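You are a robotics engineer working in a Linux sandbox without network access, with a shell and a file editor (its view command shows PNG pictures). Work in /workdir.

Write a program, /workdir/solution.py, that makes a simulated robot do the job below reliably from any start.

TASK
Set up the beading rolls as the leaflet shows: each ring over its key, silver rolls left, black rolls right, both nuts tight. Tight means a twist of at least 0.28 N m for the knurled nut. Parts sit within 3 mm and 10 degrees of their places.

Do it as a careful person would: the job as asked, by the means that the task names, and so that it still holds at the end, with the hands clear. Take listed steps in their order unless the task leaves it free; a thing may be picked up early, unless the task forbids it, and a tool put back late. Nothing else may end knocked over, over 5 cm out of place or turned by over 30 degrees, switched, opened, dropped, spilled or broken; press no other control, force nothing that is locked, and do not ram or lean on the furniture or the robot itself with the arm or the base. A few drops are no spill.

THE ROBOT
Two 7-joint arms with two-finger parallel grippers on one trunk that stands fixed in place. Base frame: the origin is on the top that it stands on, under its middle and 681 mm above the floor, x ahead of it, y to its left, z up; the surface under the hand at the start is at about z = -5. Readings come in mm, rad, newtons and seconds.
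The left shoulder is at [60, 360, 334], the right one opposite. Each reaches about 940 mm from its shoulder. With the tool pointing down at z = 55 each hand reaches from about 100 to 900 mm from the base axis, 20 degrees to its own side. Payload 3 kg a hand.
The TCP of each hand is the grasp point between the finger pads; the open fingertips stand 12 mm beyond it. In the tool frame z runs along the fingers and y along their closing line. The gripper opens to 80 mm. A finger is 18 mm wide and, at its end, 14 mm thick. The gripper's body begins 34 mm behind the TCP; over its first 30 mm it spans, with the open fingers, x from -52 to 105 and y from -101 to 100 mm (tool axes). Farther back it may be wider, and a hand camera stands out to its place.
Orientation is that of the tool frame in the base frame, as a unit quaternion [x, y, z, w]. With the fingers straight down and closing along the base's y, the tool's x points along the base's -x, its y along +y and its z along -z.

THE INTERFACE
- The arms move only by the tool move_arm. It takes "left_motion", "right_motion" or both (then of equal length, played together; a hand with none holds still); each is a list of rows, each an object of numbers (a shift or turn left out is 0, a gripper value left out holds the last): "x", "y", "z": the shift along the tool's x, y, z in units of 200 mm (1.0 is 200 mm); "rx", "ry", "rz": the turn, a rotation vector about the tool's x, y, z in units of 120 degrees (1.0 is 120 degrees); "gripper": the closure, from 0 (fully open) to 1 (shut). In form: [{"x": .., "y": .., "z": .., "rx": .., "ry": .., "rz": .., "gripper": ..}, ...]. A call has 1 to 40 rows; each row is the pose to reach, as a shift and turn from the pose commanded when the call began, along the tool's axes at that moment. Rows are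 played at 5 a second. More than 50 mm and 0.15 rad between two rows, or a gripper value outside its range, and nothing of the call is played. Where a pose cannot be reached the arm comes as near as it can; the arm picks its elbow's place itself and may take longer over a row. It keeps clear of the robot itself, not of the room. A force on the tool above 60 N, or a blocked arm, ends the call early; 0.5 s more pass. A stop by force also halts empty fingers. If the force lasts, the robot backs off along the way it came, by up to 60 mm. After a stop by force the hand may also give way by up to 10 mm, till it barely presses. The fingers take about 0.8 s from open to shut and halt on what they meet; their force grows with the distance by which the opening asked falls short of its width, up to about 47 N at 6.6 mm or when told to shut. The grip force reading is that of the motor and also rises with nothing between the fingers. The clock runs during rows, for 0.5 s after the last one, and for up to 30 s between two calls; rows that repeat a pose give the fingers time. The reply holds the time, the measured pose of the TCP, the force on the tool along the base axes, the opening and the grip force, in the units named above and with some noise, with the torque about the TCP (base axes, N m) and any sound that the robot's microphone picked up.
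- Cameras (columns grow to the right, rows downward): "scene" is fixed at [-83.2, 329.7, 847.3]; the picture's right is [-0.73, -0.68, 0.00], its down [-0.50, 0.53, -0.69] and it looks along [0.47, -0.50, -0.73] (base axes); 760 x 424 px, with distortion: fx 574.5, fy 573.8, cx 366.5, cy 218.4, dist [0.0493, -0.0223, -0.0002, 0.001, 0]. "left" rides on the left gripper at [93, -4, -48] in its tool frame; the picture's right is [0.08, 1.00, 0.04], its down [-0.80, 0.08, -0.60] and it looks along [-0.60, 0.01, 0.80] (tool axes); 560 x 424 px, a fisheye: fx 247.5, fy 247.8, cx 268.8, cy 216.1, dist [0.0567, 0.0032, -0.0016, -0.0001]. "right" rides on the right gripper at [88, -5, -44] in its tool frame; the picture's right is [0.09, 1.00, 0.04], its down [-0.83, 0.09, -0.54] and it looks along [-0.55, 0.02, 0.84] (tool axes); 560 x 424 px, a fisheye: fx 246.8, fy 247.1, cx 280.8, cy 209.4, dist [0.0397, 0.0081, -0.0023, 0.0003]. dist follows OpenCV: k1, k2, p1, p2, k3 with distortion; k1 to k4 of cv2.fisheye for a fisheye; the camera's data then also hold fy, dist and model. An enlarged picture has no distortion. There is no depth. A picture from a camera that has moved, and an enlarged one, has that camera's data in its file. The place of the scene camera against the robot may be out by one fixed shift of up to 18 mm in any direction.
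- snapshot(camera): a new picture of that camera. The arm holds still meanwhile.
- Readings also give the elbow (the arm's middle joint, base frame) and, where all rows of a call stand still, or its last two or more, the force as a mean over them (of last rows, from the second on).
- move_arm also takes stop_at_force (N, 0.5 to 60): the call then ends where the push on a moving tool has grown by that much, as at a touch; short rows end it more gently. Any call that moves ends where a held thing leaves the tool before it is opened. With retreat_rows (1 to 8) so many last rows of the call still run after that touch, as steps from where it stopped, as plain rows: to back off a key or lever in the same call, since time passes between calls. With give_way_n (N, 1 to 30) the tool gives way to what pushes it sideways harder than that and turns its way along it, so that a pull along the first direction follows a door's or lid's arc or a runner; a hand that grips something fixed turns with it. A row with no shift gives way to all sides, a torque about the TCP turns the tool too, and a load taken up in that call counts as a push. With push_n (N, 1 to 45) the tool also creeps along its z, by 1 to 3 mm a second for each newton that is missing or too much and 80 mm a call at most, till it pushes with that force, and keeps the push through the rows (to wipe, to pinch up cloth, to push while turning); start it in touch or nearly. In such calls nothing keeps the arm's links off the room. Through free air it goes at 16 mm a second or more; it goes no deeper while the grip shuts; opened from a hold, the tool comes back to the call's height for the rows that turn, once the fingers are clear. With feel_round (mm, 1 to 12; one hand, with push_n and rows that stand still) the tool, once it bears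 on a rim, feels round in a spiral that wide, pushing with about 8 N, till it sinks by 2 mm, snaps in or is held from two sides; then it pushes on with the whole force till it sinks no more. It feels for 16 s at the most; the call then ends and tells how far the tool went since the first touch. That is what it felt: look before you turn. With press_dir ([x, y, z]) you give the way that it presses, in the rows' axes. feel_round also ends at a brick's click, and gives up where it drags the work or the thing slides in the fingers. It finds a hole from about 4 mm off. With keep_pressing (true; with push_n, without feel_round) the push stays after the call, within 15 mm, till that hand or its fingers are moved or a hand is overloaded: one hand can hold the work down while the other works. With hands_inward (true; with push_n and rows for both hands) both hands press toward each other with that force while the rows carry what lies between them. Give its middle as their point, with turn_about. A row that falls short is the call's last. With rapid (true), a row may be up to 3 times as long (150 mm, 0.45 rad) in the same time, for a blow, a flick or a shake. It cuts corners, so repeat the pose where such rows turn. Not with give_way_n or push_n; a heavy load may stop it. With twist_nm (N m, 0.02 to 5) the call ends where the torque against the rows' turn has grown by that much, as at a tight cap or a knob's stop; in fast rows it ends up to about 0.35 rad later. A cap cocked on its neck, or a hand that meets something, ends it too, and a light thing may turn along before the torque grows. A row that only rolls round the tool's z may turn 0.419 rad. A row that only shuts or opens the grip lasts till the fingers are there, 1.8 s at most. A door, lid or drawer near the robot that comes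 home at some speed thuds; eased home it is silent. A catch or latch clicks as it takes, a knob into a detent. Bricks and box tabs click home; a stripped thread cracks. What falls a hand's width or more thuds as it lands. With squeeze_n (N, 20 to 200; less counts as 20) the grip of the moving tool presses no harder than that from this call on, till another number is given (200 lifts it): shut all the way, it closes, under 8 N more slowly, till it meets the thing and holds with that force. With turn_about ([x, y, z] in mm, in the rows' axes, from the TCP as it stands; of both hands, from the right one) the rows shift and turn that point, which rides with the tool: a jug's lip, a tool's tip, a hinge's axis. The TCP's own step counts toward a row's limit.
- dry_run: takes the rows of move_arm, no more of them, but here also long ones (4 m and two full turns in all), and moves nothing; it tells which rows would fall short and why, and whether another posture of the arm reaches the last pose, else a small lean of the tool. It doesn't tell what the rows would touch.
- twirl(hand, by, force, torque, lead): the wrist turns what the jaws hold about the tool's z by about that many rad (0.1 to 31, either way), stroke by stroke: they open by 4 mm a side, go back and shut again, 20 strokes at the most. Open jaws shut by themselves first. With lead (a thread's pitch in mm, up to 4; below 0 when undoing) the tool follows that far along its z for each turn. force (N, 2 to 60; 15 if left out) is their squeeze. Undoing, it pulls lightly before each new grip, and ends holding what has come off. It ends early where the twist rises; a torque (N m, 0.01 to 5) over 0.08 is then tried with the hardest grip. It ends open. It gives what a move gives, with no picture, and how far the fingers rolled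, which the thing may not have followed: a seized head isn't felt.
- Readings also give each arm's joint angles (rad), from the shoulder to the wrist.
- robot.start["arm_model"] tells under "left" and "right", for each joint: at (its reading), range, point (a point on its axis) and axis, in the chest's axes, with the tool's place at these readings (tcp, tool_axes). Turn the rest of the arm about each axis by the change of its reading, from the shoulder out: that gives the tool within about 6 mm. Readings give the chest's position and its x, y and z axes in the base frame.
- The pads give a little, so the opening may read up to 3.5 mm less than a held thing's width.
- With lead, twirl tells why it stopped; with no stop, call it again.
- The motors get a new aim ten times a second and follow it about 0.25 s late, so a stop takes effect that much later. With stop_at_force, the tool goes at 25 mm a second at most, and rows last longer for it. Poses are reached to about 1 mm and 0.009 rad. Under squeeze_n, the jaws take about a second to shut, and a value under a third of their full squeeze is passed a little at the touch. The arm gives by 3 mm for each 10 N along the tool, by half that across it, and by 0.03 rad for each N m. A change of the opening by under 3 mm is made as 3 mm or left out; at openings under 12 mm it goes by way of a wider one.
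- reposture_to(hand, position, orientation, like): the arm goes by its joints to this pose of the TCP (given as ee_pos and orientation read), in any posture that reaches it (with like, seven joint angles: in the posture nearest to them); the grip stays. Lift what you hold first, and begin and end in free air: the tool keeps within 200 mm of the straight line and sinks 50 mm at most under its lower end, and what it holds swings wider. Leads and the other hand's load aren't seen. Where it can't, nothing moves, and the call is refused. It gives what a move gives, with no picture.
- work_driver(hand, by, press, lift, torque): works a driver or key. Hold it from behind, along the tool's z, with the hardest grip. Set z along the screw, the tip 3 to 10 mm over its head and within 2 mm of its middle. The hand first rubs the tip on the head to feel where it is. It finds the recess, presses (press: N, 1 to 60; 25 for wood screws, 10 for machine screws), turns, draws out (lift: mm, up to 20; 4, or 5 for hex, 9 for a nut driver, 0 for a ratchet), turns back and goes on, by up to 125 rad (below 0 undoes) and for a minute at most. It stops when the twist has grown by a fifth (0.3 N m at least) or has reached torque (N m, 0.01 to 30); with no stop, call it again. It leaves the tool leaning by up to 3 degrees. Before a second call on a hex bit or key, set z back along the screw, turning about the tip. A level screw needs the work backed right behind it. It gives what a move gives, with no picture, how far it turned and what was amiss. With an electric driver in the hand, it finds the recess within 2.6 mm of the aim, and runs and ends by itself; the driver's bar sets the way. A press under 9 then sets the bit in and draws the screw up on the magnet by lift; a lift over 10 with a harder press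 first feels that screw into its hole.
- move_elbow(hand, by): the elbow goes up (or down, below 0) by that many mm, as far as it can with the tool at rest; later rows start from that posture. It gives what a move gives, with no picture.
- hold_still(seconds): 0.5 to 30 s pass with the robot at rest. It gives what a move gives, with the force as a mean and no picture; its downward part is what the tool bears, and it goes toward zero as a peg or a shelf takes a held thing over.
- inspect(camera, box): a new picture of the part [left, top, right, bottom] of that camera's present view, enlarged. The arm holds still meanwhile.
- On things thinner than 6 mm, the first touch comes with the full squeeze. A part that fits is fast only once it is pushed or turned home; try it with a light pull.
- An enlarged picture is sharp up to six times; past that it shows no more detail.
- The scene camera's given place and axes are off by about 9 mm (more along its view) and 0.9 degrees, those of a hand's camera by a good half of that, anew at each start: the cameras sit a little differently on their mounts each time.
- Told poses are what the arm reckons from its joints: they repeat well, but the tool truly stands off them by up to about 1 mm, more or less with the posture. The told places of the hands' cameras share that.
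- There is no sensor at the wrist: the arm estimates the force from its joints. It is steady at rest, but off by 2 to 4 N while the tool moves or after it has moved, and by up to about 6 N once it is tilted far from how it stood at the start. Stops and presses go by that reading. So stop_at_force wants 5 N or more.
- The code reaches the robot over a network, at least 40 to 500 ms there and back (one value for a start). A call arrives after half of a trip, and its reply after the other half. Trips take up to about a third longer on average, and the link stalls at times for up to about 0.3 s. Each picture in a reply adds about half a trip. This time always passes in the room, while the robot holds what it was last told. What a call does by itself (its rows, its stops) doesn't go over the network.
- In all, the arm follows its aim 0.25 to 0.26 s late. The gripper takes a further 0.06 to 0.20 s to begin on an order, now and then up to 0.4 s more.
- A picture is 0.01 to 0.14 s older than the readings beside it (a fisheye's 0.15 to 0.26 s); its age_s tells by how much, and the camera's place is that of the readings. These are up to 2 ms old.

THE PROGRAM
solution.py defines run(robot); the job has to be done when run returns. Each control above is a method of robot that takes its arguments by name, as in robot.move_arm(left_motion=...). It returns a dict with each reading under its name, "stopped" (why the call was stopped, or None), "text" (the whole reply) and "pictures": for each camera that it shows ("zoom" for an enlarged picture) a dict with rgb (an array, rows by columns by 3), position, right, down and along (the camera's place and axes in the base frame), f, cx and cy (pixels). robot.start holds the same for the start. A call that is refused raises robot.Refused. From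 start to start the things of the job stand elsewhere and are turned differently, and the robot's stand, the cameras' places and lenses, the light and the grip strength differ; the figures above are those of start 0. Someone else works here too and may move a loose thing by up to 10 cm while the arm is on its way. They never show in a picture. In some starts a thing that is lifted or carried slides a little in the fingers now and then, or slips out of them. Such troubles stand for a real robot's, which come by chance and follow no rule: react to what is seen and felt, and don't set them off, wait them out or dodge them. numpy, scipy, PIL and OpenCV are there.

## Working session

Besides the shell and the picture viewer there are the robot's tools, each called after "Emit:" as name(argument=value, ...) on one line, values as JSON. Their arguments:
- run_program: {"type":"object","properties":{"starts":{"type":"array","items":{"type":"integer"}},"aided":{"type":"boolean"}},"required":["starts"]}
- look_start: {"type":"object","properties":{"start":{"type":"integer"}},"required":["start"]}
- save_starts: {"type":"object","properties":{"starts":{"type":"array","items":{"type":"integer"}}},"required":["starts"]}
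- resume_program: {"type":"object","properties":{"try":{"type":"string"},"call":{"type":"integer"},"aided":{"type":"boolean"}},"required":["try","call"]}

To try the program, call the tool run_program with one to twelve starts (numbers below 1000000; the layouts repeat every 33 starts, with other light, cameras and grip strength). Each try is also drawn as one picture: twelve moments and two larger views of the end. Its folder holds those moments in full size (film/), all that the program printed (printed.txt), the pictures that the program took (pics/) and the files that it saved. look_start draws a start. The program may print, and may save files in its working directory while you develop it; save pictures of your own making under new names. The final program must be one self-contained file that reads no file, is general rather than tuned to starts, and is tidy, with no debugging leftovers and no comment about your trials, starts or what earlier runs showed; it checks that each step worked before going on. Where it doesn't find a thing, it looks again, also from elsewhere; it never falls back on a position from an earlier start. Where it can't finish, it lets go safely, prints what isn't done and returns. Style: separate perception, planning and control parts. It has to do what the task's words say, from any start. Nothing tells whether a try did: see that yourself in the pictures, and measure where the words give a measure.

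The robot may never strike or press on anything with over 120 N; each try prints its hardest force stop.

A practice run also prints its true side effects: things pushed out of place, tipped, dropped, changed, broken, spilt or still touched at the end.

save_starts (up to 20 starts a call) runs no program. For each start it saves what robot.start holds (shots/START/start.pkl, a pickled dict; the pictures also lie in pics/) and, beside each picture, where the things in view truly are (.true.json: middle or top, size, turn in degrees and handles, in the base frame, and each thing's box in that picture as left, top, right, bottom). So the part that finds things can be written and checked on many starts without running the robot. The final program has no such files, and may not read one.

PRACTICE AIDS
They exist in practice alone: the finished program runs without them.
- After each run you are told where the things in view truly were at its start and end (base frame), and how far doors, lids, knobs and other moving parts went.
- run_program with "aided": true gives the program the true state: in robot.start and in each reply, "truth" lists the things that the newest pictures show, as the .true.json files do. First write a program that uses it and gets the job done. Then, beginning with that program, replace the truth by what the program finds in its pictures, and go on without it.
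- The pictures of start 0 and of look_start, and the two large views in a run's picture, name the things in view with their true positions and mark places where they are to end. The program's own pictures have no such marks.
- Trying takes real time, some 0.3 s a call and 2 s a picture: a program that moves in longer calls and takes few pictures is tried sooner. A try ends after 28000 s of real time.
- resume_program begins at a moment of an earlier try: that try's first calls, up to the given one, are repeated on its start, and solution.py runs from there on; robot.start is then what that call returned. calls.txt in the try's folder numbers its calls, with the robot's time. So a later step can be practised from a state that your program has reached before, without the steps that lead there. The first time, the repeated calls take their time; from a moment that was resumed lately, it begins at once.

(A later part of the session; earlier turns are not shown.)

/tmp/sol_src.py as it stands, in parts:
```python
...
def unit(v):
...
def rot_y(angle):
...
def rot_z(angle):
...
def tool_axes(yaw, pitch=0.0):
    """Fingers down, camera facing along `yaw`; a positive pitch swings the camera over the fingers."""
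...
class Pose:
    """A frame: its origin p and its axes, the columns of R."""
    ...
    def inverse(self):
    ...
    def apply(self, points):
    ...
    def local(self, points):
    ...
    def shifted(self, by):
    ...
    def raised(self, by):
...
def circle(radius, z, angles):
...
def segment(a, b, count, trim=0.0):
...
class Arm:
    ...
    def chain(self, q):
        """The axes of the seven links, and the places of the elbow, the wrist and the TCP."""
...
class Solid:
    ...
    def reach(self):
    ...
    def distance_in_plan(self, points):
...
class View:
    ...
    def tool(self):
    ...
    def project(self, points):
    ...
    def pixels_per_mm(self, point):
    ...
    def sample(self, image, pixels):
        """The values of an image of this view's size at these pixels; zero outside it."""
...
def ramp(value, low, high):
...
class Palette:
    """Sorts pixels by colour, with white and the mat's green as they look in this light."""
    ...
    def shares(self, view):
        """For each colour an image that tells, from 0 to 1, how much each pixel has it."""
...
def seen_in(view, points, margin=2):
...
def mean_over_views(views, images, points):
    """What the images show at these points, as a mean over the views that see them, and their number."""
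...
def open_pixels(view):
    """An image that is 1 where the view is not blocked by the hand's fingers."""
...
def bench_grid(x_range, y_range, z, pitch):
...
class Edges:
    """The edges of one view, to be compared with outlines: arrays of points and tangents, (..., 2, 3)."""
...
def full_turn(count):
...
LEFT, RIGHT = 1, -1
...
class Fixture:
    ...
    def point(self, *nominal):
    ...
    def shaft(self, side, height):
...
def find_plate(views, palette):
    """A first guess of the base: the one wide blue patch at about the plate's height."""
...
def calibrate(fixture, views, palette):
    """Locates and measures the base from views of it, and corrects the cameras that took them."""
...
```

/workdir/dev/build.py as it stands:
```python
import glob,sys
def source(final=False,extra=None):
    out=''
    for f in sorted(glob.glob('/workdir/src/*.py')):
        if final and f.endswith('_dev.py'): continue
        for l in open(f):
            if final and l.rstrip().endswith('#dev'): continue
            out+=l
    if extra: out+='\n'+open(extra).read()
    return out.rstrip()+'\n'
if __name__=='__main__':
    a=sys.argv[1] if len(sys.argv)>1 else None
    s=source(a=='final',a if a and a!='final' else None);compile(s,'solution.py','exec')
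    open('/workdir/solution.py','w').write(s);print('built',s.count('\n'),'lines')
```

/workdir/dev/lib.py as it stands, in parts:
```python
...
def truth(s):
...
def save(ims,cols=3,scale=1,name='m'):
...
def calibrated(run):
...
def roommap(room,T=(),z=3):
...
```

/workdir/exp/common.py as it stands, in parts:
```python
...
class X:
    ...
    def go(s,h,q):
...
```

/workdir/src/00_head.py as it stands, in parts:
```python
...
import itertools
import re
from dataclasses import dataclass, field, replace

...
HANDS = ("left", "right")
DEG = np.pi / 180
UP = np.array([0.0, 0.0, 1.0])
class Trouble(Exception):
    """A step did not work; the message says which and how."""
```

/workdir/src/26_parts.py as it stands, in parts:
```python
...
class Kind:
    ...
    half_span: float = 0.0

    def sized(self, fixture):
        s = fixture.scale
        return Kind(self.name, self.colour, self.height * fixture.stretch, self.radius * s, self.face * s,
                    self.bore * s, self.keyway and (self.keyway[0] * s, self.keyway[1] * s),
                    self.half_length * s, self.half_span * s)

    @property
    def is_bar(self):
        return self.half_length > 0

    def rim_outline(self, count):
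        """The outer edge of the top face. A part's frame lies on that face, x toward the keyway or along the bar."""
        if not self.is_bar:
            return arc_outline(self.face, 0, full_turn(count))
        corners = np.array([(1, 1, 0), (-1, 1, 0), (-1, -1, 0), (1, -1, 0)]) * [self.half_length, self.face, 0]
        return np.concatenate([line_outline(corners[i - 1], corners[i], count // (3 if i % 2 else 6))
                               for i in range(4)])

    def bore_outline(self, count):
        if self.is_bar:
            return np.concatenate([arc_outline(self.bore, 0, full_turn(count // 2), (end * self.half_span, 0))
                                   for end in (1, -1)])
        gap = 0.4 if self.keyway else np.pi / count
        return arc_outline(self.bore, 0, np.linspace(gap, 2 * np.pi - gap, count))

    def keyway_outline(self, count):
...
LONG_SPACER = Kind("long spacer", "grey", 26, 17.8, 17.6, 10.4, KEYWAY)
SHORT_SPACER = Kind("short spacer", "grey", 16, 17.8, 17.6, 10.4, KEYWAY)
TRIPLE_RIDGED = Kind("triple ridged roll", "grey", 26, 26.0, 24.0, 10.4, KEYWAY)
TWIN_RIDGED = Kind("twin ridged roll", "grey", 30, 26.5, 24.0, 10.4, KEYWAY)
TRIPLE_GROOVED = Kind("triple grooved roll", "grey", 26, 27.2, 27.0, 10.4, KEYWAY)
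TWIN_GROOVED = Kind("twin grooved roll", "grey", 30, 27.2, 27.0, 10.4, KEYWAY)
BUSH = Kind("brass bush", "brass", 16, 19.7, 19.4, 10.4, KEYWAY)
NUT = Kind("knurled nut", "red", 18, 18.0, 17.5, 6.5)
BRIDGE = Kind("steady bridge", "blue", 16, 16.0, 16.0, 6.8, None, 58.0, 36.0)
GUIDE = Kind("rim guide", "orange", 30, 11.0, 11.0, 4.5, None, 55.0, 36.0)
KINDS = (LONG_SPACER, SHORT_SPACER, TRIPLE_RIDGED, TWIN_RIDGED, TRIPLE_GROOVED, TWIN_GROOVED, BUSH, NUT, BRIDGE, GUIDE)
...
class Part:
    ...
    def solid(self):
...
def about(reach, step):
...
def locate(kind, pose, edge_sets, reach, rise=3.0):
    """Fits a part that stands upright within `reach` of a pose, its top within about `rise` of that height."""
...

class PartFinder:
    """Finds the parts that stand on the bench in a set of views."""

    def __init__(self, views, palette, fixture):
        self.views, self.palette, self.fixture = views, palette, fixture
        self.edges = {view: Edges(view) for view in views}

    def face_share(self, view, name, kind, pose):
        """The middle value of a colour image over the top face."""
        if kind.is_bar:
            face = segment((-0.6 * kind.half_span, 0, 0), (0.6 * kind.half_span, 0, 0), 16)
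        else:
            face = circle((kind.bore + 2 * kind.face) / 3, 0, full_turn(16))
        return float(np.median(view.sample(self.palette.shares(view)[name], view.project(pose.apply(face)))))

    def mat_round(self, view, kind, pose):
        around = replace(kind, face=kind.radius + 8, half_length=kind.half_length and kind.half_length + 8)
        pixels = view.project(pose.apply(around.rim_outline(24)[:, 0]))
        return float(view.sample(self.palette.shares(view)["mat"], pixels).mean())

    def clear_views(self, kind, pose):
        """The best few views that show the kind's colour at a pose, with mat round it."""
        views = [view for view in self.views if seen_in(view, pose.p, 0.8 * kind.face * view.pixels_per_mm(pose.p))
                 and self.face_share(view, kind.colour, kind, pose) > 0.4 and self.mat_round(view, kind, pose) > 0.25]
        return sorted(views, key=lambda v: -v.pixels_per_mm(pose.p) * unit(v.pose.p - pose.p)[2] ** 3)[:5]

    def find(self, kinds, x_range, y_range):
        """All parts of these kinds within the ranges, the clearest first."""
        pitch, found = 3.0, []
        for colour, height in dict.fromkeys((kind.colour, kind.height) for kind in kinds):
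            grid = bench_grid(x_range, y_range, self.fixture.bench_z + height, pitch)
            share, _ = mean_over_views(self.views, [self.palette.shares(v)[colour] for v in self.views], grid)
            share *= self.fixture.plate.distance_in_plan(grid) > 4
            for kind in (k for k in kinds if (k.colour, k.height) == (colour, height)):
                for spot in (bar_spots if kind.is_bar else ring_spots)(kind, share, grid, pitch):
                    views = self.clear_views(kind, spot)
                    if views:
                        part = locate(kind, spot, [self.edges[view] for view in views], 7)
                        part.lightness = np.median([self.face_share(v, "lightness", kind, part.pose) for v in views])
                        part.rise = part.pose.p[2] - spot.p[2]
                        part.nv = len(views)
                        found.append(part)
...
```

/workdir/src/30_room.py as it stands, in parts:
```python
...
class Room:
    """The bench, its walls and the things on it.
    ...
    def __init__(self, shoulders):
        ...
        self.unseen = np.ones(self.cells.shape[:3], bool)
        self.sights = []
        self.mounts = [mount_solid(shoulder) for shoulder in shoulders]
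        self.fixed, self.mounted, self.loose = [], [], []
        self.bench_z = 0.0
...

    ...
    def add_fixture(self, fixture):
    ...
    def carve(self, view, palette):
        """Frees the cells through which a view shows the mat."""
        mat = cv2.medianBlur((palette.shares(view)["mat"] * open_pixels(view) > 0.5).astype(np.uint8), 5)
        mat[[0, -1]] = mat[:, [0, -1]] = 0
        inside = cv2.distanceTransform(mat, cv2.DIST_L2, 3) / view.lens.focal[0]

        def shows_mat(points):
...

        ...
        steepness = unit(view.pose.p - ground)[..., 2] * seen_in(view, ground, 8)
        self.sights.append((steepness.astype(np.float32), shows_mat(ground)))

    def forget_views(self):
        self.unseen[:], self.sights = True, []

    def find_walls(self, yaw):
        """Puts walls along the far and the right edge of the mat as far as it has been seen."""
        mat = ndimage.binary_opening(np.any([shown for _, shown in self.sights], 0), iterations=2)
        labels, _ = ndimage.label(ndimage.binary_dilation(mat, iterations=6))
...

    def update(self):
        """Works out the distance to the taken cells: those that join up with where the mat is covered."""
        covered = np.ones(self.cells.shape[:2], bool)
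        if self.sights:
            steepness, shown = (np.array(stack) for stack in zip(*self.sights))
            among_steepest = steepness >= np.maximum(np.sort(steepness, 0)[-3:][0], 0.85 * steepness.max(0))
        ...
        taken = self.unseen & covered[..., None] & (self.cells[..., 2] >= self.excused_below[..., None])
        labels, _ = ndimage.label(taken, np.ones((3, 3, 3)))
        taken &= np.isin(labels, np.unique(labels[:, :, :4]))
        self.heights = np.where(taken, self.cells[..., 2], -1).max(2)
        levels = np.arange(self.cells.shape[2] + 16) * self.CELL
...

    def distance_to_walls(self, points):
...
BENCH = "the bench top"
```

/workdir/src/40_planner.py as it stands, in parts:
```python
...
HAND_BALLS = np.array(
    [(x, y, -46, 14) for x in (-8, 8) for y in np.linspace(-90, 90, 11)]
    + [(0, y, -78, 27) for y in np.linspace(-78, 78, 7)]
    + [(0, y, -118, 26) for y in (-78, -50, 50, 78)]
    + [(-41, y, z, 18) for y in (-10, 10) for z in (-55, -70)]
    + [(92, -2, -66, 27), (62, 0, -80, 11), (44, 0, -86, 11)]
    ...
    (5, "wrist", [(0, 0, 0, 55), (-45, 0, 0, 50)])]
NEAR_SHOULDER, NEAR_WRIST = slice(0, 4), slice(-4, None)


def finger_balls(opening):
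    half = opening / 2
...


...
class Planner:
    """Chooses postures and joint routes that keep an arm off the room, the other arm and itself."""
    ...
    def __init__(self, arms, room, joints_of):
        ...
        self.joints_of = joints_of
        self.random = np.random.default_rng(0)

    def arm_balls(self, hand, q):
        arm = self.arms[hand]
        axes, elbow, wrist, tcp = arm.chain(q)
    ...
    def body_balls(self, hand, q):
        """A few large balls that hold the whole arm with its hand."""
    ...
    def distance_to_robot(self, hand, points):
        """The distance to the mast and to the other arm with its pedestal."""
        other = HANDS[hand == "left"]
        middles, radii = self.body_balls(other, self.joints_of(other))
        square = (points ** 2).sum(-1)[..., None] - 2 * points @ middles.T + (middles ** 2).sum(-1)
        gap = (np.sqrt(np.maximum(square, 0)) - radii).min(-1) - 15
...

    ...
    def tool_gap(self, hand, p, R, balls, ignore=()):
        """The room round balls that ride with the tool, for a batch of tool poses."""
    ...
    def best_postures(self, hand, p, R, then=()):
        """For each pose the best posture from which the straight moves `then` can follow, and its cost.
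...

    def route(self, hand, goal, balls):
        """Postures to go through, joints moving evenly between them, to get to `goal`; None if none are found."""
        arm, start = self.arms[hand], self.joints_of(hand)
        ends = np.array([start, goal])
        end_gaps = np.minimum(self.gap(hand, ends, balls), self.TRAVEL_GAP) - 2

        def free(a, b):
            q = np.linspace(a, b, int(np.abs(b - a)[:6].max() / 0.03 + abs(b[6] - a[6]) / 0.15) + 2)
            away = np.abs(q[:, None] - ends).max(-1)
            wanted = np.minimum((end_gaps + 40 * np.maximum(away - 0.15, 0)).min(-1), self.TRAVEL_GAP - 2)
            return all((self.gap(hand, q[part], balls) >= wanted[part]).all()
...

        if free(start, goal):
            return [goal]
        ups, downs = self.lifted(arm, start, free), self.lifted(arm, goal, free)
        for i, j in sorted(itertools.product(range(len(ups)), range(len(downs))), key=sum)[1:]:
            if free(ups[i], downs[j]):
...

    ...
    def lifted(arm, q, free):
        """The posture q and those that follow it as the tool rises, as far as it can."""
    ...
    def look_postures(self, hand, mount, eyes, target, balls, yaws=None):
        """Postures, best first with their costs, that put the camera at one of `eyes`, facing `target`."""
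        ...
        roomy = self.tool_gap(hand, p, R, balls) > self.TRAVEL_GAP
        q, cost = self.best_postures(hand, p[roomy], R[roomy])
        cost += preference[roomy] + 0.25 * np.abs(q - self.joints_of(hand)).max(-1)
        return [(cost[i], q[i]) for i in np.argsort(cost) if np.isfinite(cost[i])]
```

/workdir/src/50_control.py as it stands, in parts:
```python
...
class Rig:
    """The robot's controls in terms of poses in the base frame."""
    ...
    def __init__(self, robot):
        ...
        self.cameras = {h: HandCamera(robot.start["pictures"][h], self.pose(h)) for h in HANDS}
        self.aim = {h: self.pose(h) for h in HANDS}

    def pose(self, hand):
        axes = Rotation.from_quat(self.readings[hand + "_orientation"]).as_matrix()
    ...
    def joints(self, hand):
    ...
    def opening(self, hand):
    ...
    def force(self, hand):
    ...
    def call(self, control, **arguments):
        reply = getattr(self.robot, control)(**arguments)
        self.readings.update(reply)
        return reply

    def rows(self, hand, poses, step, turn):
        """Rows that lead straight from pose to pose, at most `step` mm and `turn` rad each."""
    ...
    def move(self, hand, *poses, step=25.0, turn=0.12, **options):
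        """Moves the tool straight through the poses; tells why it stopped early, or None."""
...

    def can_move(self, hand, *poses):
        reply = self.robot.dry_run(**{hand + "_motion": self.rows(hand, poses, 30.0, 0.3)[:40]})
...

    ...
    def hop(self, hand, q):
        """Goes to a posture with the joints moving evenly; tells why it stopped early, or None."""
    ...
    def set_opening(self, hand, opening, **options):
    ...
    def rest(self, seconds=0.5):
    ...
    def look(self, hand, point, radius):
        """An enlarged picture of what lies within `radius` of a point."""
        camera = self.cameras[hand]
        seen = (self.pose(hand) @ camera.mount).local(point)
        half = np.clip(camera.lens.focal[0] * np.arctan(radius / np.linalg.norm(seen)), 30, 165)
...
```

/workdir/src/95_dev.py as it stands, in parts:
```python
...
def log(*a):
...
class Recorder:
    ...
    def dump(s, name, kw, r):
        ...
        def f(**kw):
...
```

View /workdir/view/m.png

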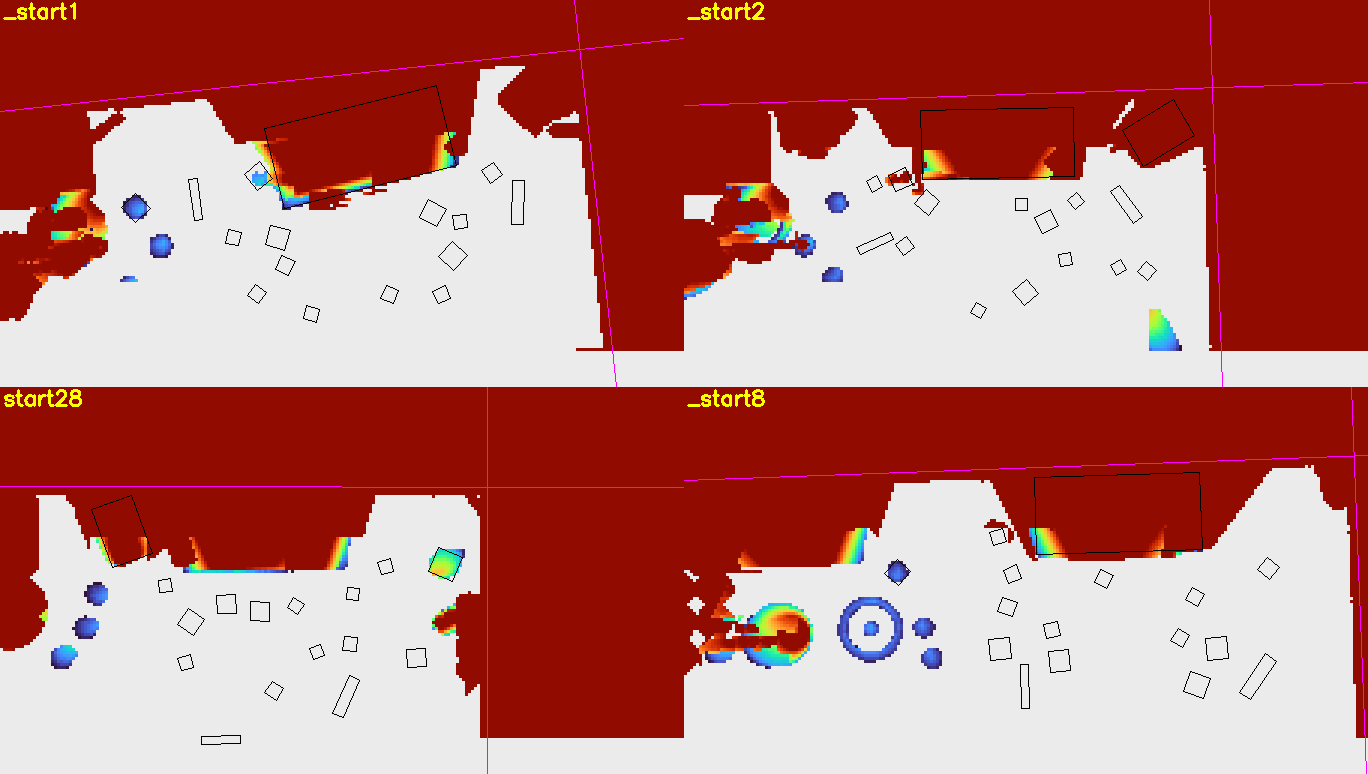

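```bash
cd /workdir && python3 - <<'E'
p='/workdir/src/30_room.py';s=open(p).read()
s=s.replace('''        """Frees the cells through which a view shows the mat."""
        mat = cv2.medianBlur((palette.shares(view)["mat"] * open_pixels(view) > 0.5).astype(np.uint8), 5)
''','''        """Frees the cells through which a view shows the mat or a part that stands on it."""
        mat = cv2.medianBlur((palette.shares(view)["mat"] > 0.5).astype(np.uint8), 5)
        for part in self.loose:
            corners = part.pose.apply(part.kind.hull(4))
            if (view.pose.local(corners)[:, 2] > 50).all():
                cv2.fillConvexPoly(mat, cv2.convexHull(view.project(corners).round().astype(np.int32)), 1)
        mat[open_pixels(view) < 0.5] = 0
''')
s=s.replace("self.sights = []\n        self.mounts","self.sights = {}\n        self.mounts")
s=s.replace("self.sights.append((steepness.astype(np.float32), shows_mat(ground)))","self.sights[tuple(view.told.p)] = steepness.astype(np.float32), shows_mat(ground)")
s=s.replace("self.unseen[:], self.sights = True, []","self.unseen[:], self.sights = True, {}")
s=s.replace("for _, shown in self.sights]","for _, shown in self.sights.values()]").replace("zip(*self.sights))","zip(*self.sights.values()))")
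s=s.replace('''        labels, _ = ndimage.label(taken, np.ones((3, 3, 3)))
        taken &= np.isin(labels, np.unique(labels[:, :, :4]))
''','''        for level in range(4, taken.shape[2]):
            taken[:, :, level] &= ndimage.binary_dilation(taken[:, :, level - 2:level].any(2))
''').replace("those that join up with where the mat is covered","those that rise from where the mat is covered")
open(p,'w').write(s)

p='/workdir/src/26_parts.py';s=open(p).read()
s=s.replace('''    def rim_outline(self, count):''','''    @property
    def family(self):
        """Kinds that differ in their height alone share a family."""
        return self.name.split()[1]

    def hull(self, margin):
        """Points round the part, this far outside it."""
        rim = replace(self, face=self.radius + margin, half_length=self.half_length and self.half_length + margin)
        top = rim.rim_outline(24)[:, 0]
        return np.concatenate([top, top - self.height * UP])

    def rim_outline(self, count):''')
a=s.index('class PartFinder')
s=s[:a]+'''class PartFinder:
    """Finds the parts that stand on the bench in a set of views."""

    PITCH = 3.0

    def __init__(self, views, palette, fixture):
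        self.views, self.palette, self.fixture = views, palette, fixture
        self.edges = {}

    def face_share(self, view, name, kind, pose):
        """The middle value of a colour image over the top face."""
        if kind.is_bar:
            face = segment((-0.6 * kind.half_span, 0, 0), (0.6 * kind.half_span, 0, 0), 16)
        else:
            face = circle((kind.bore + 2 * kind.face) / 3, 0, full_turn(16))
        return float(np.median(view.sample(self.palette.shares(view)[name], view.project(pose.apply(face)))))

    def mat_round(self, view, kind, pose):
        pixels = view.project(pose.apply(kind.hull(8)[:24]))
        return float(view.sample(self.palette.shares(view)["mat"], pixels).mean())

    def clear_views(self, kind, pose):
        """The best few views that show the kind's colour at a pose, with mat round it."""
        views = [view for view in self.views if seen_in(view, pose.p, 0.8 * kind.face * view.pixels_per_mm(pose.p))
                 and self.face_share(view, kind.colour, kind, pose) > 0.4 and self.mat_round(view, kind, pose) > 0.3]
        return sorted(views, key=lambda v: -v.pixels_per_mm(pose.p) * unit(v.pose.p - pose.p)[2] ** 3)[:5]

    def spots(self, kinds, x_range, y_range):
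        """Each kind with the places where a patch of its colour and size shows at the height of its top."""
        for colour, height in dict.fromkeys((kind.colour, kind.height) for kind in kinds):
            grid = bench_grid(x_range, y_range, self.fixture.bench_z + height, self.PITCH)
            share, _ = mean_over_views(self.views, [self.palette.shares(v)[colour] for v in self.views], grid)
            share *= self.fixture.plate.distance_in_plan(grid) > 4
            for kind in (k for k in kinds if (k.colour, k.height) == (colour, height)):
                for spot in (bar_spots if kind.is_bar else ring_spots)(kind, share, grid, self.PITCH):
                    yield kind, spot

    def examine(self, kind, spot):
        views = self.clear_views(kind, spot)
        if not views:
            return None
        edge_sets = [self.edges.get(view) or self.edges.setdefault(view, Edges(view)) for view in views]
        part = locate(kind, spot, edge_sets, 7)
        rise = part.pose.p[2] - spot.p[2]
        lightness = np.median([self.face_share(view, "lightness", kind, part.pose) for view in views])
        part.info = (round(part.quality, 2), round(float(rise), 1), round(float(lightness), 2), len(views)) #dev
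        part.quality *= 1 - min((rise / 20) ** 2, 1)
        if kind.family in ("ridged", "grooved"):
            part.quality *= 1 - 0.5 * abs(ramp(lightness, 0.8, 1.15) - (kind.family == "ridged"))
        part.pose = part.pose.raised(-rise)
        return part

    def find(self, kinds, x_range, y_range):
        """All that looks like a part of these kinds within the ranges, the clearest first."""
        parts = filter(None, (self.examine(*spot) for spot in self.spots(kinds, x_range, y_range)))
        found = []
        for part in sorted(parts, key=lambda p: -p.quality):
            if part.quality > 0.35 and all(other.solid.distance_in_plan(part.pose.p) > 8 for other in found):
                found.append(part)
        return found

'''
open(p,'w').write(s)
E
cat > src/44_grips.py <<'E'

# ======================================================================================
# Planning: seats, grips and places to set a part down
# ======================================================================================

LEAFLET_RINGS = [(LONG_SPACER, LONG_SPACER), (TRIPLE_RIDGED, TRIPLE_GROOVED), (SHORT_SPACER, SHORT_SPACER),
                 (TWIN_RIDGED, TWIN_GROOVED), (BUSH, BUSH)]

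FINGERTIP = 12.0
PALM_DEPTH = 30.0  # how far past the TCP a shaft may reach toward the palm
HOVER = 70.0
GUIDE_PITCH = 52 * DEG


@dataclass
class Seat:
    """Where a part's top face is to end, and the height of the tips that its bores go over on the way."""
    kind: Kind
    pose: Pose
    tip_z: float
    side: int = 0

    @property
    def name(self):
        return {LEFT: "left ", RIGHT: "right ", 0: ""}[self.side] + self.kind.name

    def above_tips(self, gap):
        return self.pose.raised(self.tip_z + gap + self.kind.height - self.pose.p[2])

    def release(self, grip):
        """The lowest pose to which a hand with this grip can lead the part."""
        if self.kind.is_bar:
            return self.pose
        return self.pose.raised(max(self.tip_z - PALM_DEPTH - grip.p[2] - self.pose.p[2], 0))


def leaflet_seats(fixture):
    """The seats of all parts, in the order of the leaflet's steps."""
    def seat(kind, x, side, foot, turn, tip):
        pose = Pose(fixture.point(x, side * fixture.HALF_SPAN, foot + kind.height), fixture.pose.R @ rot_z(turn))
        return Seat(kind.sized(fixture), pose, fixture.point(0, 0, tip)[2], side)

    seats, level = [], 0.0
    for layer in LEAFLET_RINGS + [(BRIDGE,), (NUT, NUT)]:
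        for kind, side in zip(layer, (LEFT, RIGHT) if len(layer) == 2 else (0,)):
            seats.append(seat(kind, fixture.SHAFT_X, side, level, np.pi if side else np.pi / 2, fixture.SHAFT_TOP))
        level += layer[0].height
    return seats + [seat(GUIDE, fixture.PIN_X, 0, 0.0, np.pi / 2, fixture.PIN_TOP)]


def plain_grips(kind, pitches):
    """Tool poses, in the part's frame, that take it across its middle."""
    grips = []
    for pitch in pitches:
        reach_down = FINGERTIP * np.cos(pitch) + 9 * abs(np.sin(pitch))
        z = max(reach_down + 2.5 - kind.height, -3.0)
        grips += [Pose((0, 0, z), tool_axes(yaw, pitch)) for yaw in full_turn(2 if kind.is_bar else 36)]
    return grips


def fitting_grips(kind):
    """The grips with which a part can be put in its seat.

    The rim guide goes in below the stacks, so it is held by one end with the hand leaning away from them.
    """
    if kind.name != GUIDE.name:
        return plain_grips(kind, [0.0])
    return [Pose(R=rot_z(turn)) @ Pose((kind.half_length - 4.5, 0, 21 - kind.height), tool_axes(0.0, GUIDE_PITCH))
            for turn in (0, np.pi)]


def fetching_grips(kind):
    """The grips with which a part can be moved on the bench, also out of a tight place."""
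    grips = plain_grips(kind, np.array([0, 12, -12, 24, -22, 36]) * DEG)
    if kind.is_bar:
        grips += [grip.shifted((along * kind.half_length, 0, 0)) for grip in grips for along in (-0.7, -0.35, 0.35, 0.7)]
    return grips


def approach_opening(kind):
    return min(2 * kind.radius + 11, 80.0)


def part_balls(kind, pose):
    """Balls that hold a part, in the frame in which its pose is given."""
    along = np.linspace(-1, 1, 5 if kind.is_bar else 1) * max(kind.half_length - 0.6 * kind.radius, 0)
    middles = pose.apply([(x, 0, -kind.height / 2) for x in along])
    return np.c_[middles, np.full(len(along), np.hypot(kind.radius, kind.height / 2))]


def stacked(poses):
    return np.array([pose.p for pose in poses]), np.array([pose.R for pose in poses])


@dataclass
class Approach:
    """A posture from which a hand goes straight down to a tool pose."""
    hand: str
    posture: np.ndarray
    tool: Pose
    cost: float


class GripPlanner:
    """Chooses the hand and the grip for a part, and where to set it down when no grip serves all the way."""

    def __init__(self, planner):
        self.planner = planner
        self.room = planner.room

    def descents(self, hand, tools, rise, opening=None, ignore=()):
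        """An approach to each tool pose from `rise` above it. With an opening, the hand's room counts too."""
        p, R = stacked(tools)
        cost, postures = np.zeros(len(p)), np.zeros((len(p), 7))
        if opening is not None:
            levels = p + np.linspace(0, rise, 4)[:, None, None] * UP
            for balls, least, wanted in ((finger_balls(opening), 1.0, 4.0), (HAND_BALLS, 4.0, 15.0)):
                gap = self.planner.tool_gap(hand, levels, R, balls, (BENCH, *ignore)).min(0)
                cost += np.where(gap > least, 3 * np.exp(-np.maximum(gap, 0) / wanted), np.inf)
        roomy = np.isfinite(cost)
        if roomy.any():
            p, R = p[roomy], R[roomy]
            postures[roomy], strain = self.planner.best_postures(hand, p + rise * UP, R, [(p + rise / 2 * UP, R), (p, R)])
            cost[roomy] += strain
        return [Approach(hand, *each) for each in zip(postures, tools, cost)]

    def picks(self, hand, part, grips, pose=None):
        tools = [(pose or part.pose) @ grip for grip in grips]
        return self.descents(hand, tools, HOVER, approach_opening(part.kind), (part,))

    def fittings(self, hand, seat, grips):
        """For each grip the best approach to a seat. A bar may go in either way round, a nut any way."""
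        turns = [0.0] if seat.kind.keyway else full_turn(2 if seat.kind.is_bar else 24 if len(grips) == 1 else 3)
        release = seat.release(grips[0])
        rise = seat.above_tips(30).p[2] - release.p[2]
        options = [self.descents(hand, [release @ Pose(R=rot_z(turn)) @ grip for grip in grips], rise) for turn in turns]
        for option in itertools.chain(*options):
            if not seat.kind.is_bar:
                option.cost += 1.5 * (option.tool.R[:, 1] @ seat.pose.R[:, 1]) ** 6
        return [min(each, key=lambda option: option.cost) for each in zip(*options)]

    def change_cost(self, approach):
        return 0.15 * np.abs(approach.posture - self.planner.joints_of(approach.hand)).max()

    def direct(self, part, seat):
        """The best pick after which the same hand can fit the part; None if there is none."""
        grips, options = fitting_grips(part.kind), []
        for hand in HANDS:
            for pick, fitting in zip(self.picks(hand, part, grips), self.fittings(hand, seat, grips)):
                options.append(replace(pick, cost=pick.cost + fitting.cost + self.change_cost(pick)))
        return cheapest(options)

    def fetch(self, part):
        """The best pick just to move the part; None if there is none."""
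        grips, options = fetching_grips(part.kind), []
        for hand in HANDS:
            for pick, grip in zip(self.picks(hand, part, grips), grips):
                options.append(replace(pick, cost=pick.cost + 2 * (np.pi - grip.tilt) + abs(grip.p[0]) / 25))
        return cheapest(options)

    def free_spots(self, kind):
        """Places on the bench with room for a part and a hand, well apart from each other, the roomiest first."""
        grid = bench_grid((200, 620), (-760, 420), self.room.bench_z + 4, 20).reshape(-1, 3)
        room = self.room.distance(grid, (BENCH,))
        high = self.room.distance(grid + 110 * UP, (BENCH,))
        merit = np.minimum(np.minimum(room - kind.half_length, 90) + 0.3 * np.minimum(high, 150), 1000) - 0.04 * np.abs(grid[:, 1])
        spots = []
        for i in np.argsort(-merit):
            if room[i] > max(kind.radius, kind.half_length) + 14 and all(np.linalg.norm(grid[i] - s) > 70 for s in spots):
                spots.append(grid[i])
        return [spot + (kind.height - 4) * UP for spot in spots]

    def staging(self, hand, kind, grip, seat):
        """The best approach to set a held part down so that a hand can then take it to its seat."""
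        grips = fitting_grips(kind)
        fit_costs = {h: np.array([f.cost for f in self.fittings(h, seat, grips)]) for h in HANDS}
        turns, options = full_turn(36 if kind.is_bar else 12), []
        for count, spot in enumerate(self.free_spots(kind), 1):
            part = Part(kind, Pose(spot))
            poses = [Pose(spot, rot_z(turn)) for turn in turns]
            onward = np.full(len(turns), np.inf)
            for h in HANDS:
                if kind.is_bar:
                    costs = [p.cost for p in self.picks(h, part, [Pose(R=pose.R) @ g for pose in poses for g in grips])]
                    costs = np.reshape(costs, (len(turns), -1))
                else:
                    costs = [p.cost for p in self.picks(h, part, grips)]
                    costs = np.array([np.roll(costs, -i * len(grips) // len(turns)) for i in range(len(turns))])
                onward = np.minimum(onward, (costs + fit_costs[h]).min(1))
            downs = self.descents(hand, [pose @ grip for pose in poses], HOVER, approach_opening(kind))
            options += [replace(down, cost=down.cost + cost) for down, cost in zip(downs, onward)]
            if count >= 8 and cheapest(options):
                break
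        return cheapest(options)


def cheapest(approaches):
    return min((a for a in approaches if np.isfinite(a.cost)), key=lambda a: a.cost, default=None)

E
cat > src/54_mover.py <<'E'

class Mover:
    """Takes the arms through the room, one at a time, while the other waits high up."""

    def __init__(self, rig, planner):
        self.rig = rig
        self.planner = planner
        self.loads = {hand: np.zeros((0, 4)) for hand in HANDS}

    def balls(self, hand):
        return np.concatenate([HAND_BALLS, finger_balls(self.rig.opening(hand)), self.loads[hand]])

    def follow_route(self, hand, goal):
        for _ in range(3):
            if np.abs(self.rig.joints(hand) - goal).max() < 0.015:
                return
            way = self.planner.route(hand, goal, self.balls(hand))
            if way is None:
                break
            try:
                if not any(self.rig.hop(hand, q) for q in way):
                    return
            except self.rig.robot.Refused:
                self.planner.detour = True
        raise Blocked(f"the {hand} arm found no way")

    def park(self, hand):
        if np.abs(self.rig.joints(hand) - PARKED).max() > 0.15:
            self.follow_route(hand, PARKED)

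    def travel(self, hand, goal):
        self.park(other_hand(hand))
        self.follow_route(hand, goal)

    def look_from(self, eyes, target, radius, hands=HANDS, yaws=None):
        """A view of what lies round a target from one of these places; None if no arm gets there."""
        options = [(cost, hand, q) for hand in hands for cost, q in self.planner.look_postures(
            hand, self.rig.cameras[hand].mount, np.array(eyes, float), target, self.balls(hand), yaws)[:2]]
        for _, hand, q in sorted(options, key=lambda option: option[0]):
            try:
                self.travel(hand, q)
                return self.rig.look(hand, target, radius)
            except Blocked:
                continue
        return None

E
cat > src/60_scout.py <<'E'

# ======================================================================================
# The job: looking round
# ======================================================================================

class Scout:
    """Takes the pictures from which the base, the parts and the room are known."""

    EYE_HEIGHT = 550.0
    ROW_STEP = 240.0

    def __init__(self, mover, room):
        self.mover, self.rig, self.room = mover, mover.rig, room
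        self.palette = self.fixture = None
        self.false_places = []

    def look_down(self, x, y, hands=HANDS, height=EYE_HEIGHT):
        """A wide view of the bench from over a place, or from as near to it as the walls allow."""
        eye = np.array([x, y, height])
        for normal, offset in self.room.walls:
            eye -= normal * max(eye @ normal + 90 - offset, 0)
        inward = unit(np.array([350, 0, height]) - eye + 1e-3)
        return self.mover.look_from([eye + step * inward for step in (0, 35, 70)], eye * [1, 1, 0], 0.7 * height, hands)

    def look_over(self, stations, hands):
        return list(filter(None, (self.look_down(x, y, hands) for x, y in stations)))

    def look_at_base(self, plate, hand):
        """Views of the base from all round, with the hand turned many ways."""
        target, views = plate.pose.p + 55 * UP, []
        behind = 140 if hand == "right" else -140
        for bearing, lean, yaw in ((180, 32, 0), (110, 25, -70), (250, 25, 70), (0, 18, behind), (180, 8, 0)):
            eyes = [target + distance * rot_z((bearing + off) * DEG) @ rot_y(share * lean * DEG) @ UP
                    for distance in (270, 330, 400) for share in (1, 0.6) for off in (0, -25, 25)]
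            views.append(self.mover.look_from(eyes, target, 125, [hand], (yaw + about(30, 15)) * DEG))
        return list(filter(None, views))

    def map_room(self, views, yaw):
        for view in views:
            self.room.carve(view, self.palette)
        self.room.find_walls(yaw)
        self.room.update()

    def sweep(self, hand, side):
        """Views of the near half of one side of the bench."""
        return self.look_over([(440, side * 370), (230, side * 400), (190, side * 130), (440, side * 120)], [hand])

    def sweep_outskirts(self, yaw):
        """Views along the far edge and of the right end, as far as the bench turns out to reach."""
        views, y = [], -370.0
        while self.room.distance_to_walls(np.array([300, y, 0])) > 220 and y > -800:
            y -= self.ROW_STEP
            row = self.look_over([(190, y), (440, y)], ["right"])
            self.map_room(row, yaw)
            views += row
        for y in np.arange(y, 400, self.ROW_STEP):
            views += self.look_over([(630, y)], ["right" if y < 0 else "left"])
        return views

    def survey(self):
        """Finds and measures the base, calibrates the cameras on it and maps the room. Returns the views."""
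        for hand in HANDS:
            pose = self.rig.pose(hand)
            self.rig.move(hand, pose.shifted([-30, 0, 100]), step=40)
        views = self.sweep("left", LEFT) + self.sweep("right", RIGHT)
        self.palette = Palette(views)
        plate = find_plate(views, self.palette)
        self.map_room(views, plate.pose.yaw if plate else 0.0)
        outskirts = self.sweep_outskirts(plate.pose.yaw if plate else 0.0)
        views += outskirts
        plate = find_plate(views, self.palette)
        if plate is None:
            raise Trouble("the base is not on the bench")
        self.map_room(outskirts, plate.pose.yaw)
        views += self.look_at_base(plate, "left") + self.look_at_base(plate, "right")
        self.fixture = calibrate(plate, [view for view in views if seen_in(view, plate.pose.p)], self.palette)
        self.room.add_fixture(self.fixture)
        self.room.forget_views()
        return views

    def take_stock(self, views, wanted, x_range=(-60, 780), y_range=(-1050, 640)):
        """Adds to the room's loose parts what the views show of the wanted kinds that are not yet known."""
        families = {kind.family for kind in wanted}
        kinds = [kind.sized(self.fixture) for kind in KINDS if kind.family in families]
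        for part in PartFinder(views, self.palette, self.fixture).find(kinds, x_range, y_range):
            family = part.kind.family
            lacking = sum(k.family == family for k in wanted) - sum(p.kind.family == family for p in self.room.loose)
            known = any(other.solid.distance_in_plan(part.pose.p) < 4 for other in self.room.loose + self.false_places)
            log('stock', part.kind.name, part.pose.p, part.pose.yaw / DEG, part.quality, part.info, lacking > 0 and not known) #dev
            if lacking > 0 and not known:
                self.room.loose.append(part)
        self.map_room(views, self.fixture.pose.yaw)

E
python3 - <<'E'
p='/workdir/src/00_head.py';s=open(p).read()
s=s.replace('import re\n','')
s=s.rstrip()+'''


class Blocked(Trouble):
    """An arm cannot get where it is to go."""


class Slipped(Trouble):
    """A held part has left the fingers."""


def other_hand(hand):
    return HANDS[hand == "left"]

'''
open(p,'w').write(s)
p='/workdir/src/40_planner.py';s=open(p).read()
s=s.replace('''def finger_balls(opening):''','''def finger_balls(opening):''').replace('''NEAR_SHOULDER, NEAR_WRIST = slice(0, 4), slice(-4, None)
''','''NEAR_SHOULDER, NEAR_WRIST = slice(0, 4), slice(-4, None)

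PARKED = np.array([0, -0.6, 0, 1.6, 0, 1.7, 0.0])
''')
s=s.replace('''        self.random = np.random.default_rng(0)
''','''        self.random = np.random.default_rng(0)
        self.detour = False
        self.resting = {hand: self.body_balls(hand, PARKED) for hand in HANDS}
''')
s=s.replace('''        other = HANDS[hand == "left"]
        middles, radii = self.body_balls(other, self.joints_of(other))
''','''        other = other_hand(hand)
        middles, radii = self.resting[other]
''')
s=s.replace('''    def route(self, hand, goal, balls):
        """Postures to go through, joints moving evenly between them, to get to `goal`; None if none are found."""
        arm, start''','''    def route(self, hand, goal, balls):
        """Postures to go through, joints moving evenly between them, to get to `goal`; None if none are found."""
        other = other_hand(hand)
        parked, self.resting[other] = self.resting[other], self.body_balls(other, self.joints_of(other))
        way = self.find_way(hand, goal, balls)
        self.resting[other], self.detour = parked, False
        return way

    def find_way(self, hand, goal, balls):
        arm, start''')
s=s.replace('''        if free(start, goal):
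            return [goal]
        ups, downs = self.lifted(arm, start, free), self.lifted(arm, goal, free)
''','''        if not self.detour and free(start, goal):
            return [goal]
        ups, downs = self.lifted(arm, start, free), self.lifted(arm, goal, free)
        if self.detour and free(ups[-1], downs[-1]):
            return ups[1:] + downs[::-1]
''')
s=s.replace('''        q, cost = self.best_postures(hand, p[roomy], R[roomy])
''','''        if not roomy.any():
            return []
        q, cost = self.best_postures(hand, p[roomy], R[roomy])
''')
open(p,'w').write(s)
p='/workdir/src/50_control.py';s=open(p).read()
a=s.index('    def can_move');b=s.index('    def hop')
s=s[:a]+s[b:]
s=s.replace('''        self.aim = {h: self.pose(h) for h in HANDS}
''','''        self.aim = {h: self.pose(h) for h in HANDS}
        self.at_rest = True
''')
s=s.replace('''        self.readings.update(reply)
        return reply
''','''        self.readings.update(reply)
        self.at_rest = control == "hold_still"
        return reply
''')
s=s.replace('''        camera = self.cameras[hand]
        seen =''','''        if not self.at_rest:
            self.rest()
        camera = self.cameras[hand]
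        seen =''')
open(p,'w').write(s)
E
cat > exp/closeups.py <<'E'
def run(robot):
    robot=Recorder(robot);rig=Rig(robot);room=Room([a.shoulder for a in rig.arms.values()]);pl=Planner(rig.arms,room,rig.joints);mv=Mover(rig,pl);sc=Scout(mv,room);gp=GripPlanner(pl)
    views=sc.survey();F=sc.fixture;log('survey done',len(views),F.pose.p,F.scale,F.stretch,_time.process_time());seats=leaflet_seats(F)
    sc.take_stock(views,[s.kind for s in seats]);log('stock',_time.process_time())
    _pk.dump((F.pose.p,F.pose.R,F.scale,F.stretch,{h:(c.correction.p,c.correction.R) for h,c in rig.cameras.items()}),open('cal.pkl','wb'))
    L=F.pose.apply([270,30,100]);mv.look_from([L+[-260,dy,260] for dy in(0,60,-60,120)],L,230);log('leaflet')
    for part in list(room.loose):
        seat=next(s for s in seats if s.kind==part.kind);t=_time.process_time();a=gp.direct(part,seat);d=a is not None;a=a or gp.fetch(part)
        log('PART',part.kind.name,part.pose.p,'direct',d,a and (a.hand,round(a.cost,2),a.posture,round(180-a.tool.tilt/DEG)),_time.process_time()-t)
        if not a: continue
        try: mv.travel(a.hand,a.posture)
        except Blocked as e: log(e);continue
        r=max(part.kind.radius,part.kind.half_length)+16;c=part.pose.p-UP*part.kind.height/3
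        rig.look(a.hand,c,r);rig.move(a.hand,a.tool.raised(30));rig.look(a.hand,c,r);rig.move(a.hand,a.tool.raised(70))
    for h in HANDS:
        for name,P in (('tip',F.shaft(LEFT,145)),('plate',F.point(-58,0,0)),('bench',gp.free_spots(seats[0].kind)[0]-UP*seats[0].kind.height)):
            tools=[Pose(P+12*UP,tool_axes(F.pose.yaw+y)) for y in ([0] if name=='plate' else full_turn(12))]
            a=cheapest(gp.descents(h,tools,150 if name=='plate' else 60,None if name!='bench' else 0))
            if not a: continue
            try: mv.travel(h,a.posture)
            except Blocked as e: log(e);continue
            rig.set_opening(h,0);rig.move(h,a.tool.raised(6));s=rig.move(h,a.tool.raised(-6),step=.7,stop_at_force=6);log('TOUCH',h,name,bool(s),rig.pose(h).p-a.tool.p,rig.pose(h).p[2]-12,rig.force(h));rig.move(h,a.tool.raised(150 if name=='plate' else 60))
E
python3 dev/build.py exp/closeups.py && cat > dev/t3.py <<'E'
exec(open('/workdir/dev/lib.py').read())
import time
for run in sorted(glob.glob('/workdir/runs/'+sys.argv[1])):
    rig,V,pal,F=calibrated(run);t=time.time();T=truth(int(run.split('start')[1]))
    room=Room([a.shoulder for a in rig.arms.values()]);pl=Planner(rig.arms,room,rig.joints);mv=Mover(rig,pl);sc=Scout(mv,room);gp=GripPlanner(pl);sc.fixture=F;sc.palette=pal;room.add_fixture(F)
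    seats=leaflet_seats(F);sc.take_stock(V[:-2],[s.kind for s in seats]);print(run,time.time()-t,len(room.loose))
    for p in room.loose:
        t=min(T,key=lambda t:np.linalg.norm(p.pose.p[:2]-t['centre'][:2]));d=p.pose.p-[*t['centre'][:2],t['foot_top_z'][1]]
        seat=next(s for s in seats if s.kind==p.kind);t0=time.time();a=gp.direct(p,seat);di=a is not None;a=a or gp.fetch(p)
        st=None
        if a and not di:
            room.loose.remove(p);st=gp.staging(a.hand,p.kind,p.pose.inverse()@a.tool,seat);room.loose.insert(0,p);st=st and (st.tool.p.round(),round(st.cost,1))
        print(f"{t['name']:20s}",'' if t['name']==p.kind.name else 'AS '+p.kind.name,d.round(0),'q%.2f'%p.quality,di,a and (a.hand,round(float(a.cost),1),round(180-a.tool.tilt/DEG)),st or '','%.1fs'%(time.time()-t0))
E
python3 dev/t3.py '009_start1'
```

```text
built 1761 lines
/workdir/runs/009_start1 12.725061416625977 14
short spacer          [ 0. -0.  0.] q0.86 True ('right', 2.5, 0)  0.2s
brass bush            [1. 1. 0.] q0.84 True ('right', 3.3, 0)  0.2s
long spacer           [-1. -0.  1.] q0.82 False ('right', 6.2, 12) (array([ 260., -720.,   24.]), np.float64(2.5)) 1.8s
brass bush            [-1. -1.  0.] q0.80 True ('right', 3.4, 0)  0.1s
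rim guide             [-0.  0.  0.] q0.79 False ('right', 0.3, 0) (array([ 200., -680.,   28.]), np.float64(2.0)) 2.5s
long spacer           [0. 0. 1.] q0.79 True ('right', 3.2, 0)  0.2s
short spacer          [-0. -0.  0.] q0.76 False None  0.3s
twin ridged roll      [0. 0. 0.] q0.73 True ('right', 2.9, 0)  0.2s
knurled nut           [-1.  0.  0.] q0.72 True ('right', 3.3, 0)  0.3s
steady bridge         [-1. -2.  0.] q0.71 True ('right', 2.5, 0)  0.1s
knurled nut           [-0. -0.  0.] q0.69 True ('right', 5.3, 0)  0.3s
twin grooved roll     [-1. -1.  0.] q0.69 True ('right', 6.3, 0)  0.1s
triple grooved roll   [-1.  0.  1.] q0.58 False ('right', 4.2, 22) (array([ 260., -720.,   24.]), np.float64(3.6)) 1.8s
triple ridged roll    [-0. -1.  1.] q0.51 True ('right', 3.7, 0)  0.1s
```

```bash
cd /workdir && cat > dev/t5.py <<'E'
exec(open('/workdir/dev/lib.py').read())
run='/workdir/runs/009_start1'
rig,V,pal,F=calibrated(run);T=truth(1)
room=Room([a.shoulder for a in rig.arms.values()]);pl=Planner(rig.arms,room,rig.joints);gp=GripPlanner(pl);room.add_fixture(F)
K={k.name:k.sized(F) for k in KINDS}
room.loose=[Part(K[t['name']],Pose((*t['centre'][:2],t['foot_top_z'][1]),rot_z(t['yaw']*DEG))) for t in T if t['name'] in K]
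for v in V[:-2]: room.carve(v,pal)
room.find_walls(F.pose.yaw);room.update()
part=Part(K['short spacer'],Pose((172,-322,15)));room.loose=[p for p in room.loose if np.linalg.norm(p.pose.p-part.pose.p)>10]
G=fetching_grips(part.kind);p,R=stacked([part.pose@g for g in G])
for h in HANDS:
    lv=p+np.linspace(0,70,4)[:,None,None]*UP
    f=pl.tool_gap(h,lv,R,finger_balls(47),(BENCH,)).min(0);g=pl.tool_gap(h,lv,R,HAND_BALLS,(BENCH,)).min(0)
    print(h,f.reshape(6,-1).max(1),g.reshape(6,-1).max(1),((f>1)&(g>4)).reshape(6,-1).sum(1))
    q,c=pl.best_postures(h,p+70*UP,R,[(p+35*UP,R),(p,R)]);print(c.reshape(6,-1).min(1))
save([roommap(room,T,5)],1)
E
python3 dev/t5.py
```

```text
left [17.02 18.14 18.14 17.41 18.27 16.98] [-10.67 -14.56   1.05  -9.13  -2.66   0.63] [0 0 0 0 0 0]
[inf inf inf inf inf inf]
right [17.02 18.14 18.14 17.41 18.27 16.98] [-10.67 -14.56   1.05  -9.13  -2.66   0.63] [0 0 0 0 0 0]
[ inf  inf 6.69 4.72 4.61 4.78]
```

View /workdir/view/m.png

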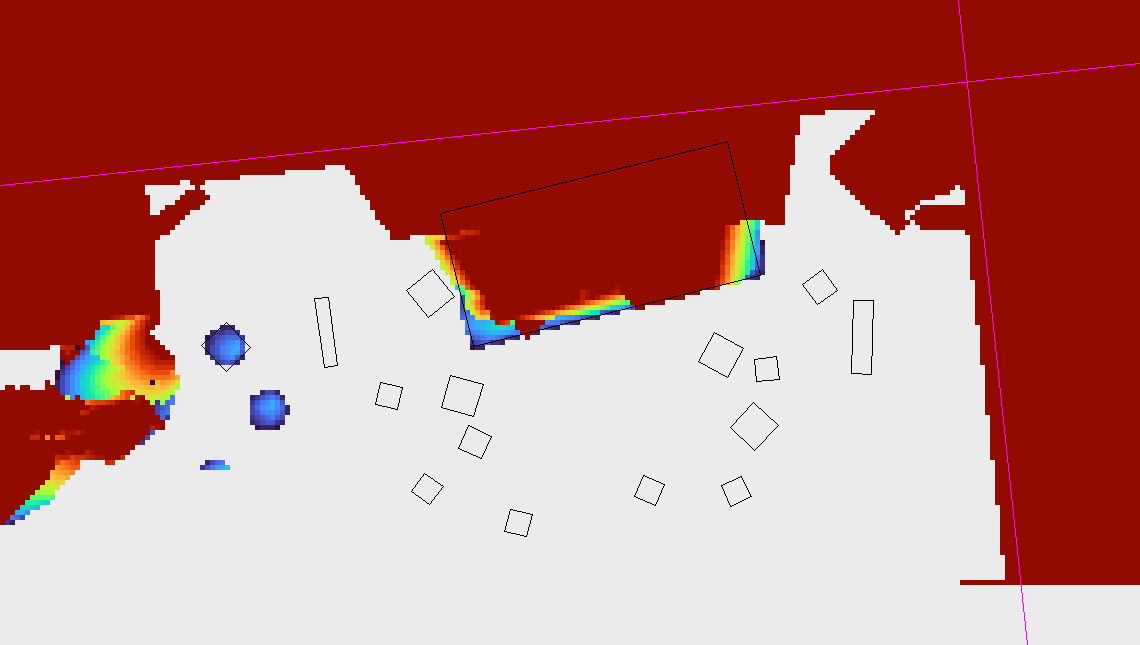

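```bash
cd /workdir && python3 - <<'E'
p='/workdir/src/44_grips.py';s=open(p).read()
a=s.index('def fetching_grips');b=s.index('def approach_opening')
s=s[:a]+'''def fetching_grips(kind, cramped):
    """The grips with which a part can be moved on the bench; many more of them for a cramped place."""
    pitches = (0, 6, -6, 11, -11, 16, -16, 21, -21, 27, -26, 35, 44) if cramped else (0, 12, -12, 24, -22)
    grips = plain_grips(kind, np.array(pitches) * DEG)
    shifts = np.array([0, -0.35, 0.35, -0.7, 0.7]) * kind.half_length if kind.is_bar else (0, -3.5, 3.5)
    return [grip.shifted(shift * unit(grip.R[:, 0] * [1, 1, 0])) for shift in shifts[:5 if cramped else 1] for grip in grips]


'''+s[b:]
a=s.index('        grips, options = fetching_grips');b=s.index('    def free_spots')
s=s[:a]+'''        options = []
        for cramped in (False, True):
            grips = fetching_grips(part.kind, cramped)
            for hand in HANDS:
                for pick, grip in zip(self.picks(hand, part, grips), grips):
                    off_centre = np.hypot(*grip.p[:2]) / max(part.kind.half_length, 12)
                    options.append(replace(pick, cost=pick.cost + 2 * (np.pi - grip.tilt) + 2 * off_centre))
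            if min(option.cost for option in options) < 4:
                break
        return cheapest(options)

'''+s[b:]
open(p,'w').write(s)
E
python3 dev/t3.py '009_start1' | grep False; python3 dev/build.py exp/closeups.py
```

```text
long spacer           [-1. -0.  1.] q0.82 False ('right', 5.5, 44) (array([203., 161.,  24.]), np.float64(2.9)) 3.4s
rim guide             [-0.  0.  0.] q0.79 False ('right', 0.3, 0) (array([ 200., -680.,   28.]), np.float64(2.0)) 2.6s
short spacer          [-0. -0.  0.] q0.76 False None  1.9s
triple grooved roll   [-1.  0.  1.] q0.58 False ('right', 4.2, 26) (array([200., 160.,  24.]), np.float64(3.8)) 3.5s
built 1766 lines
```

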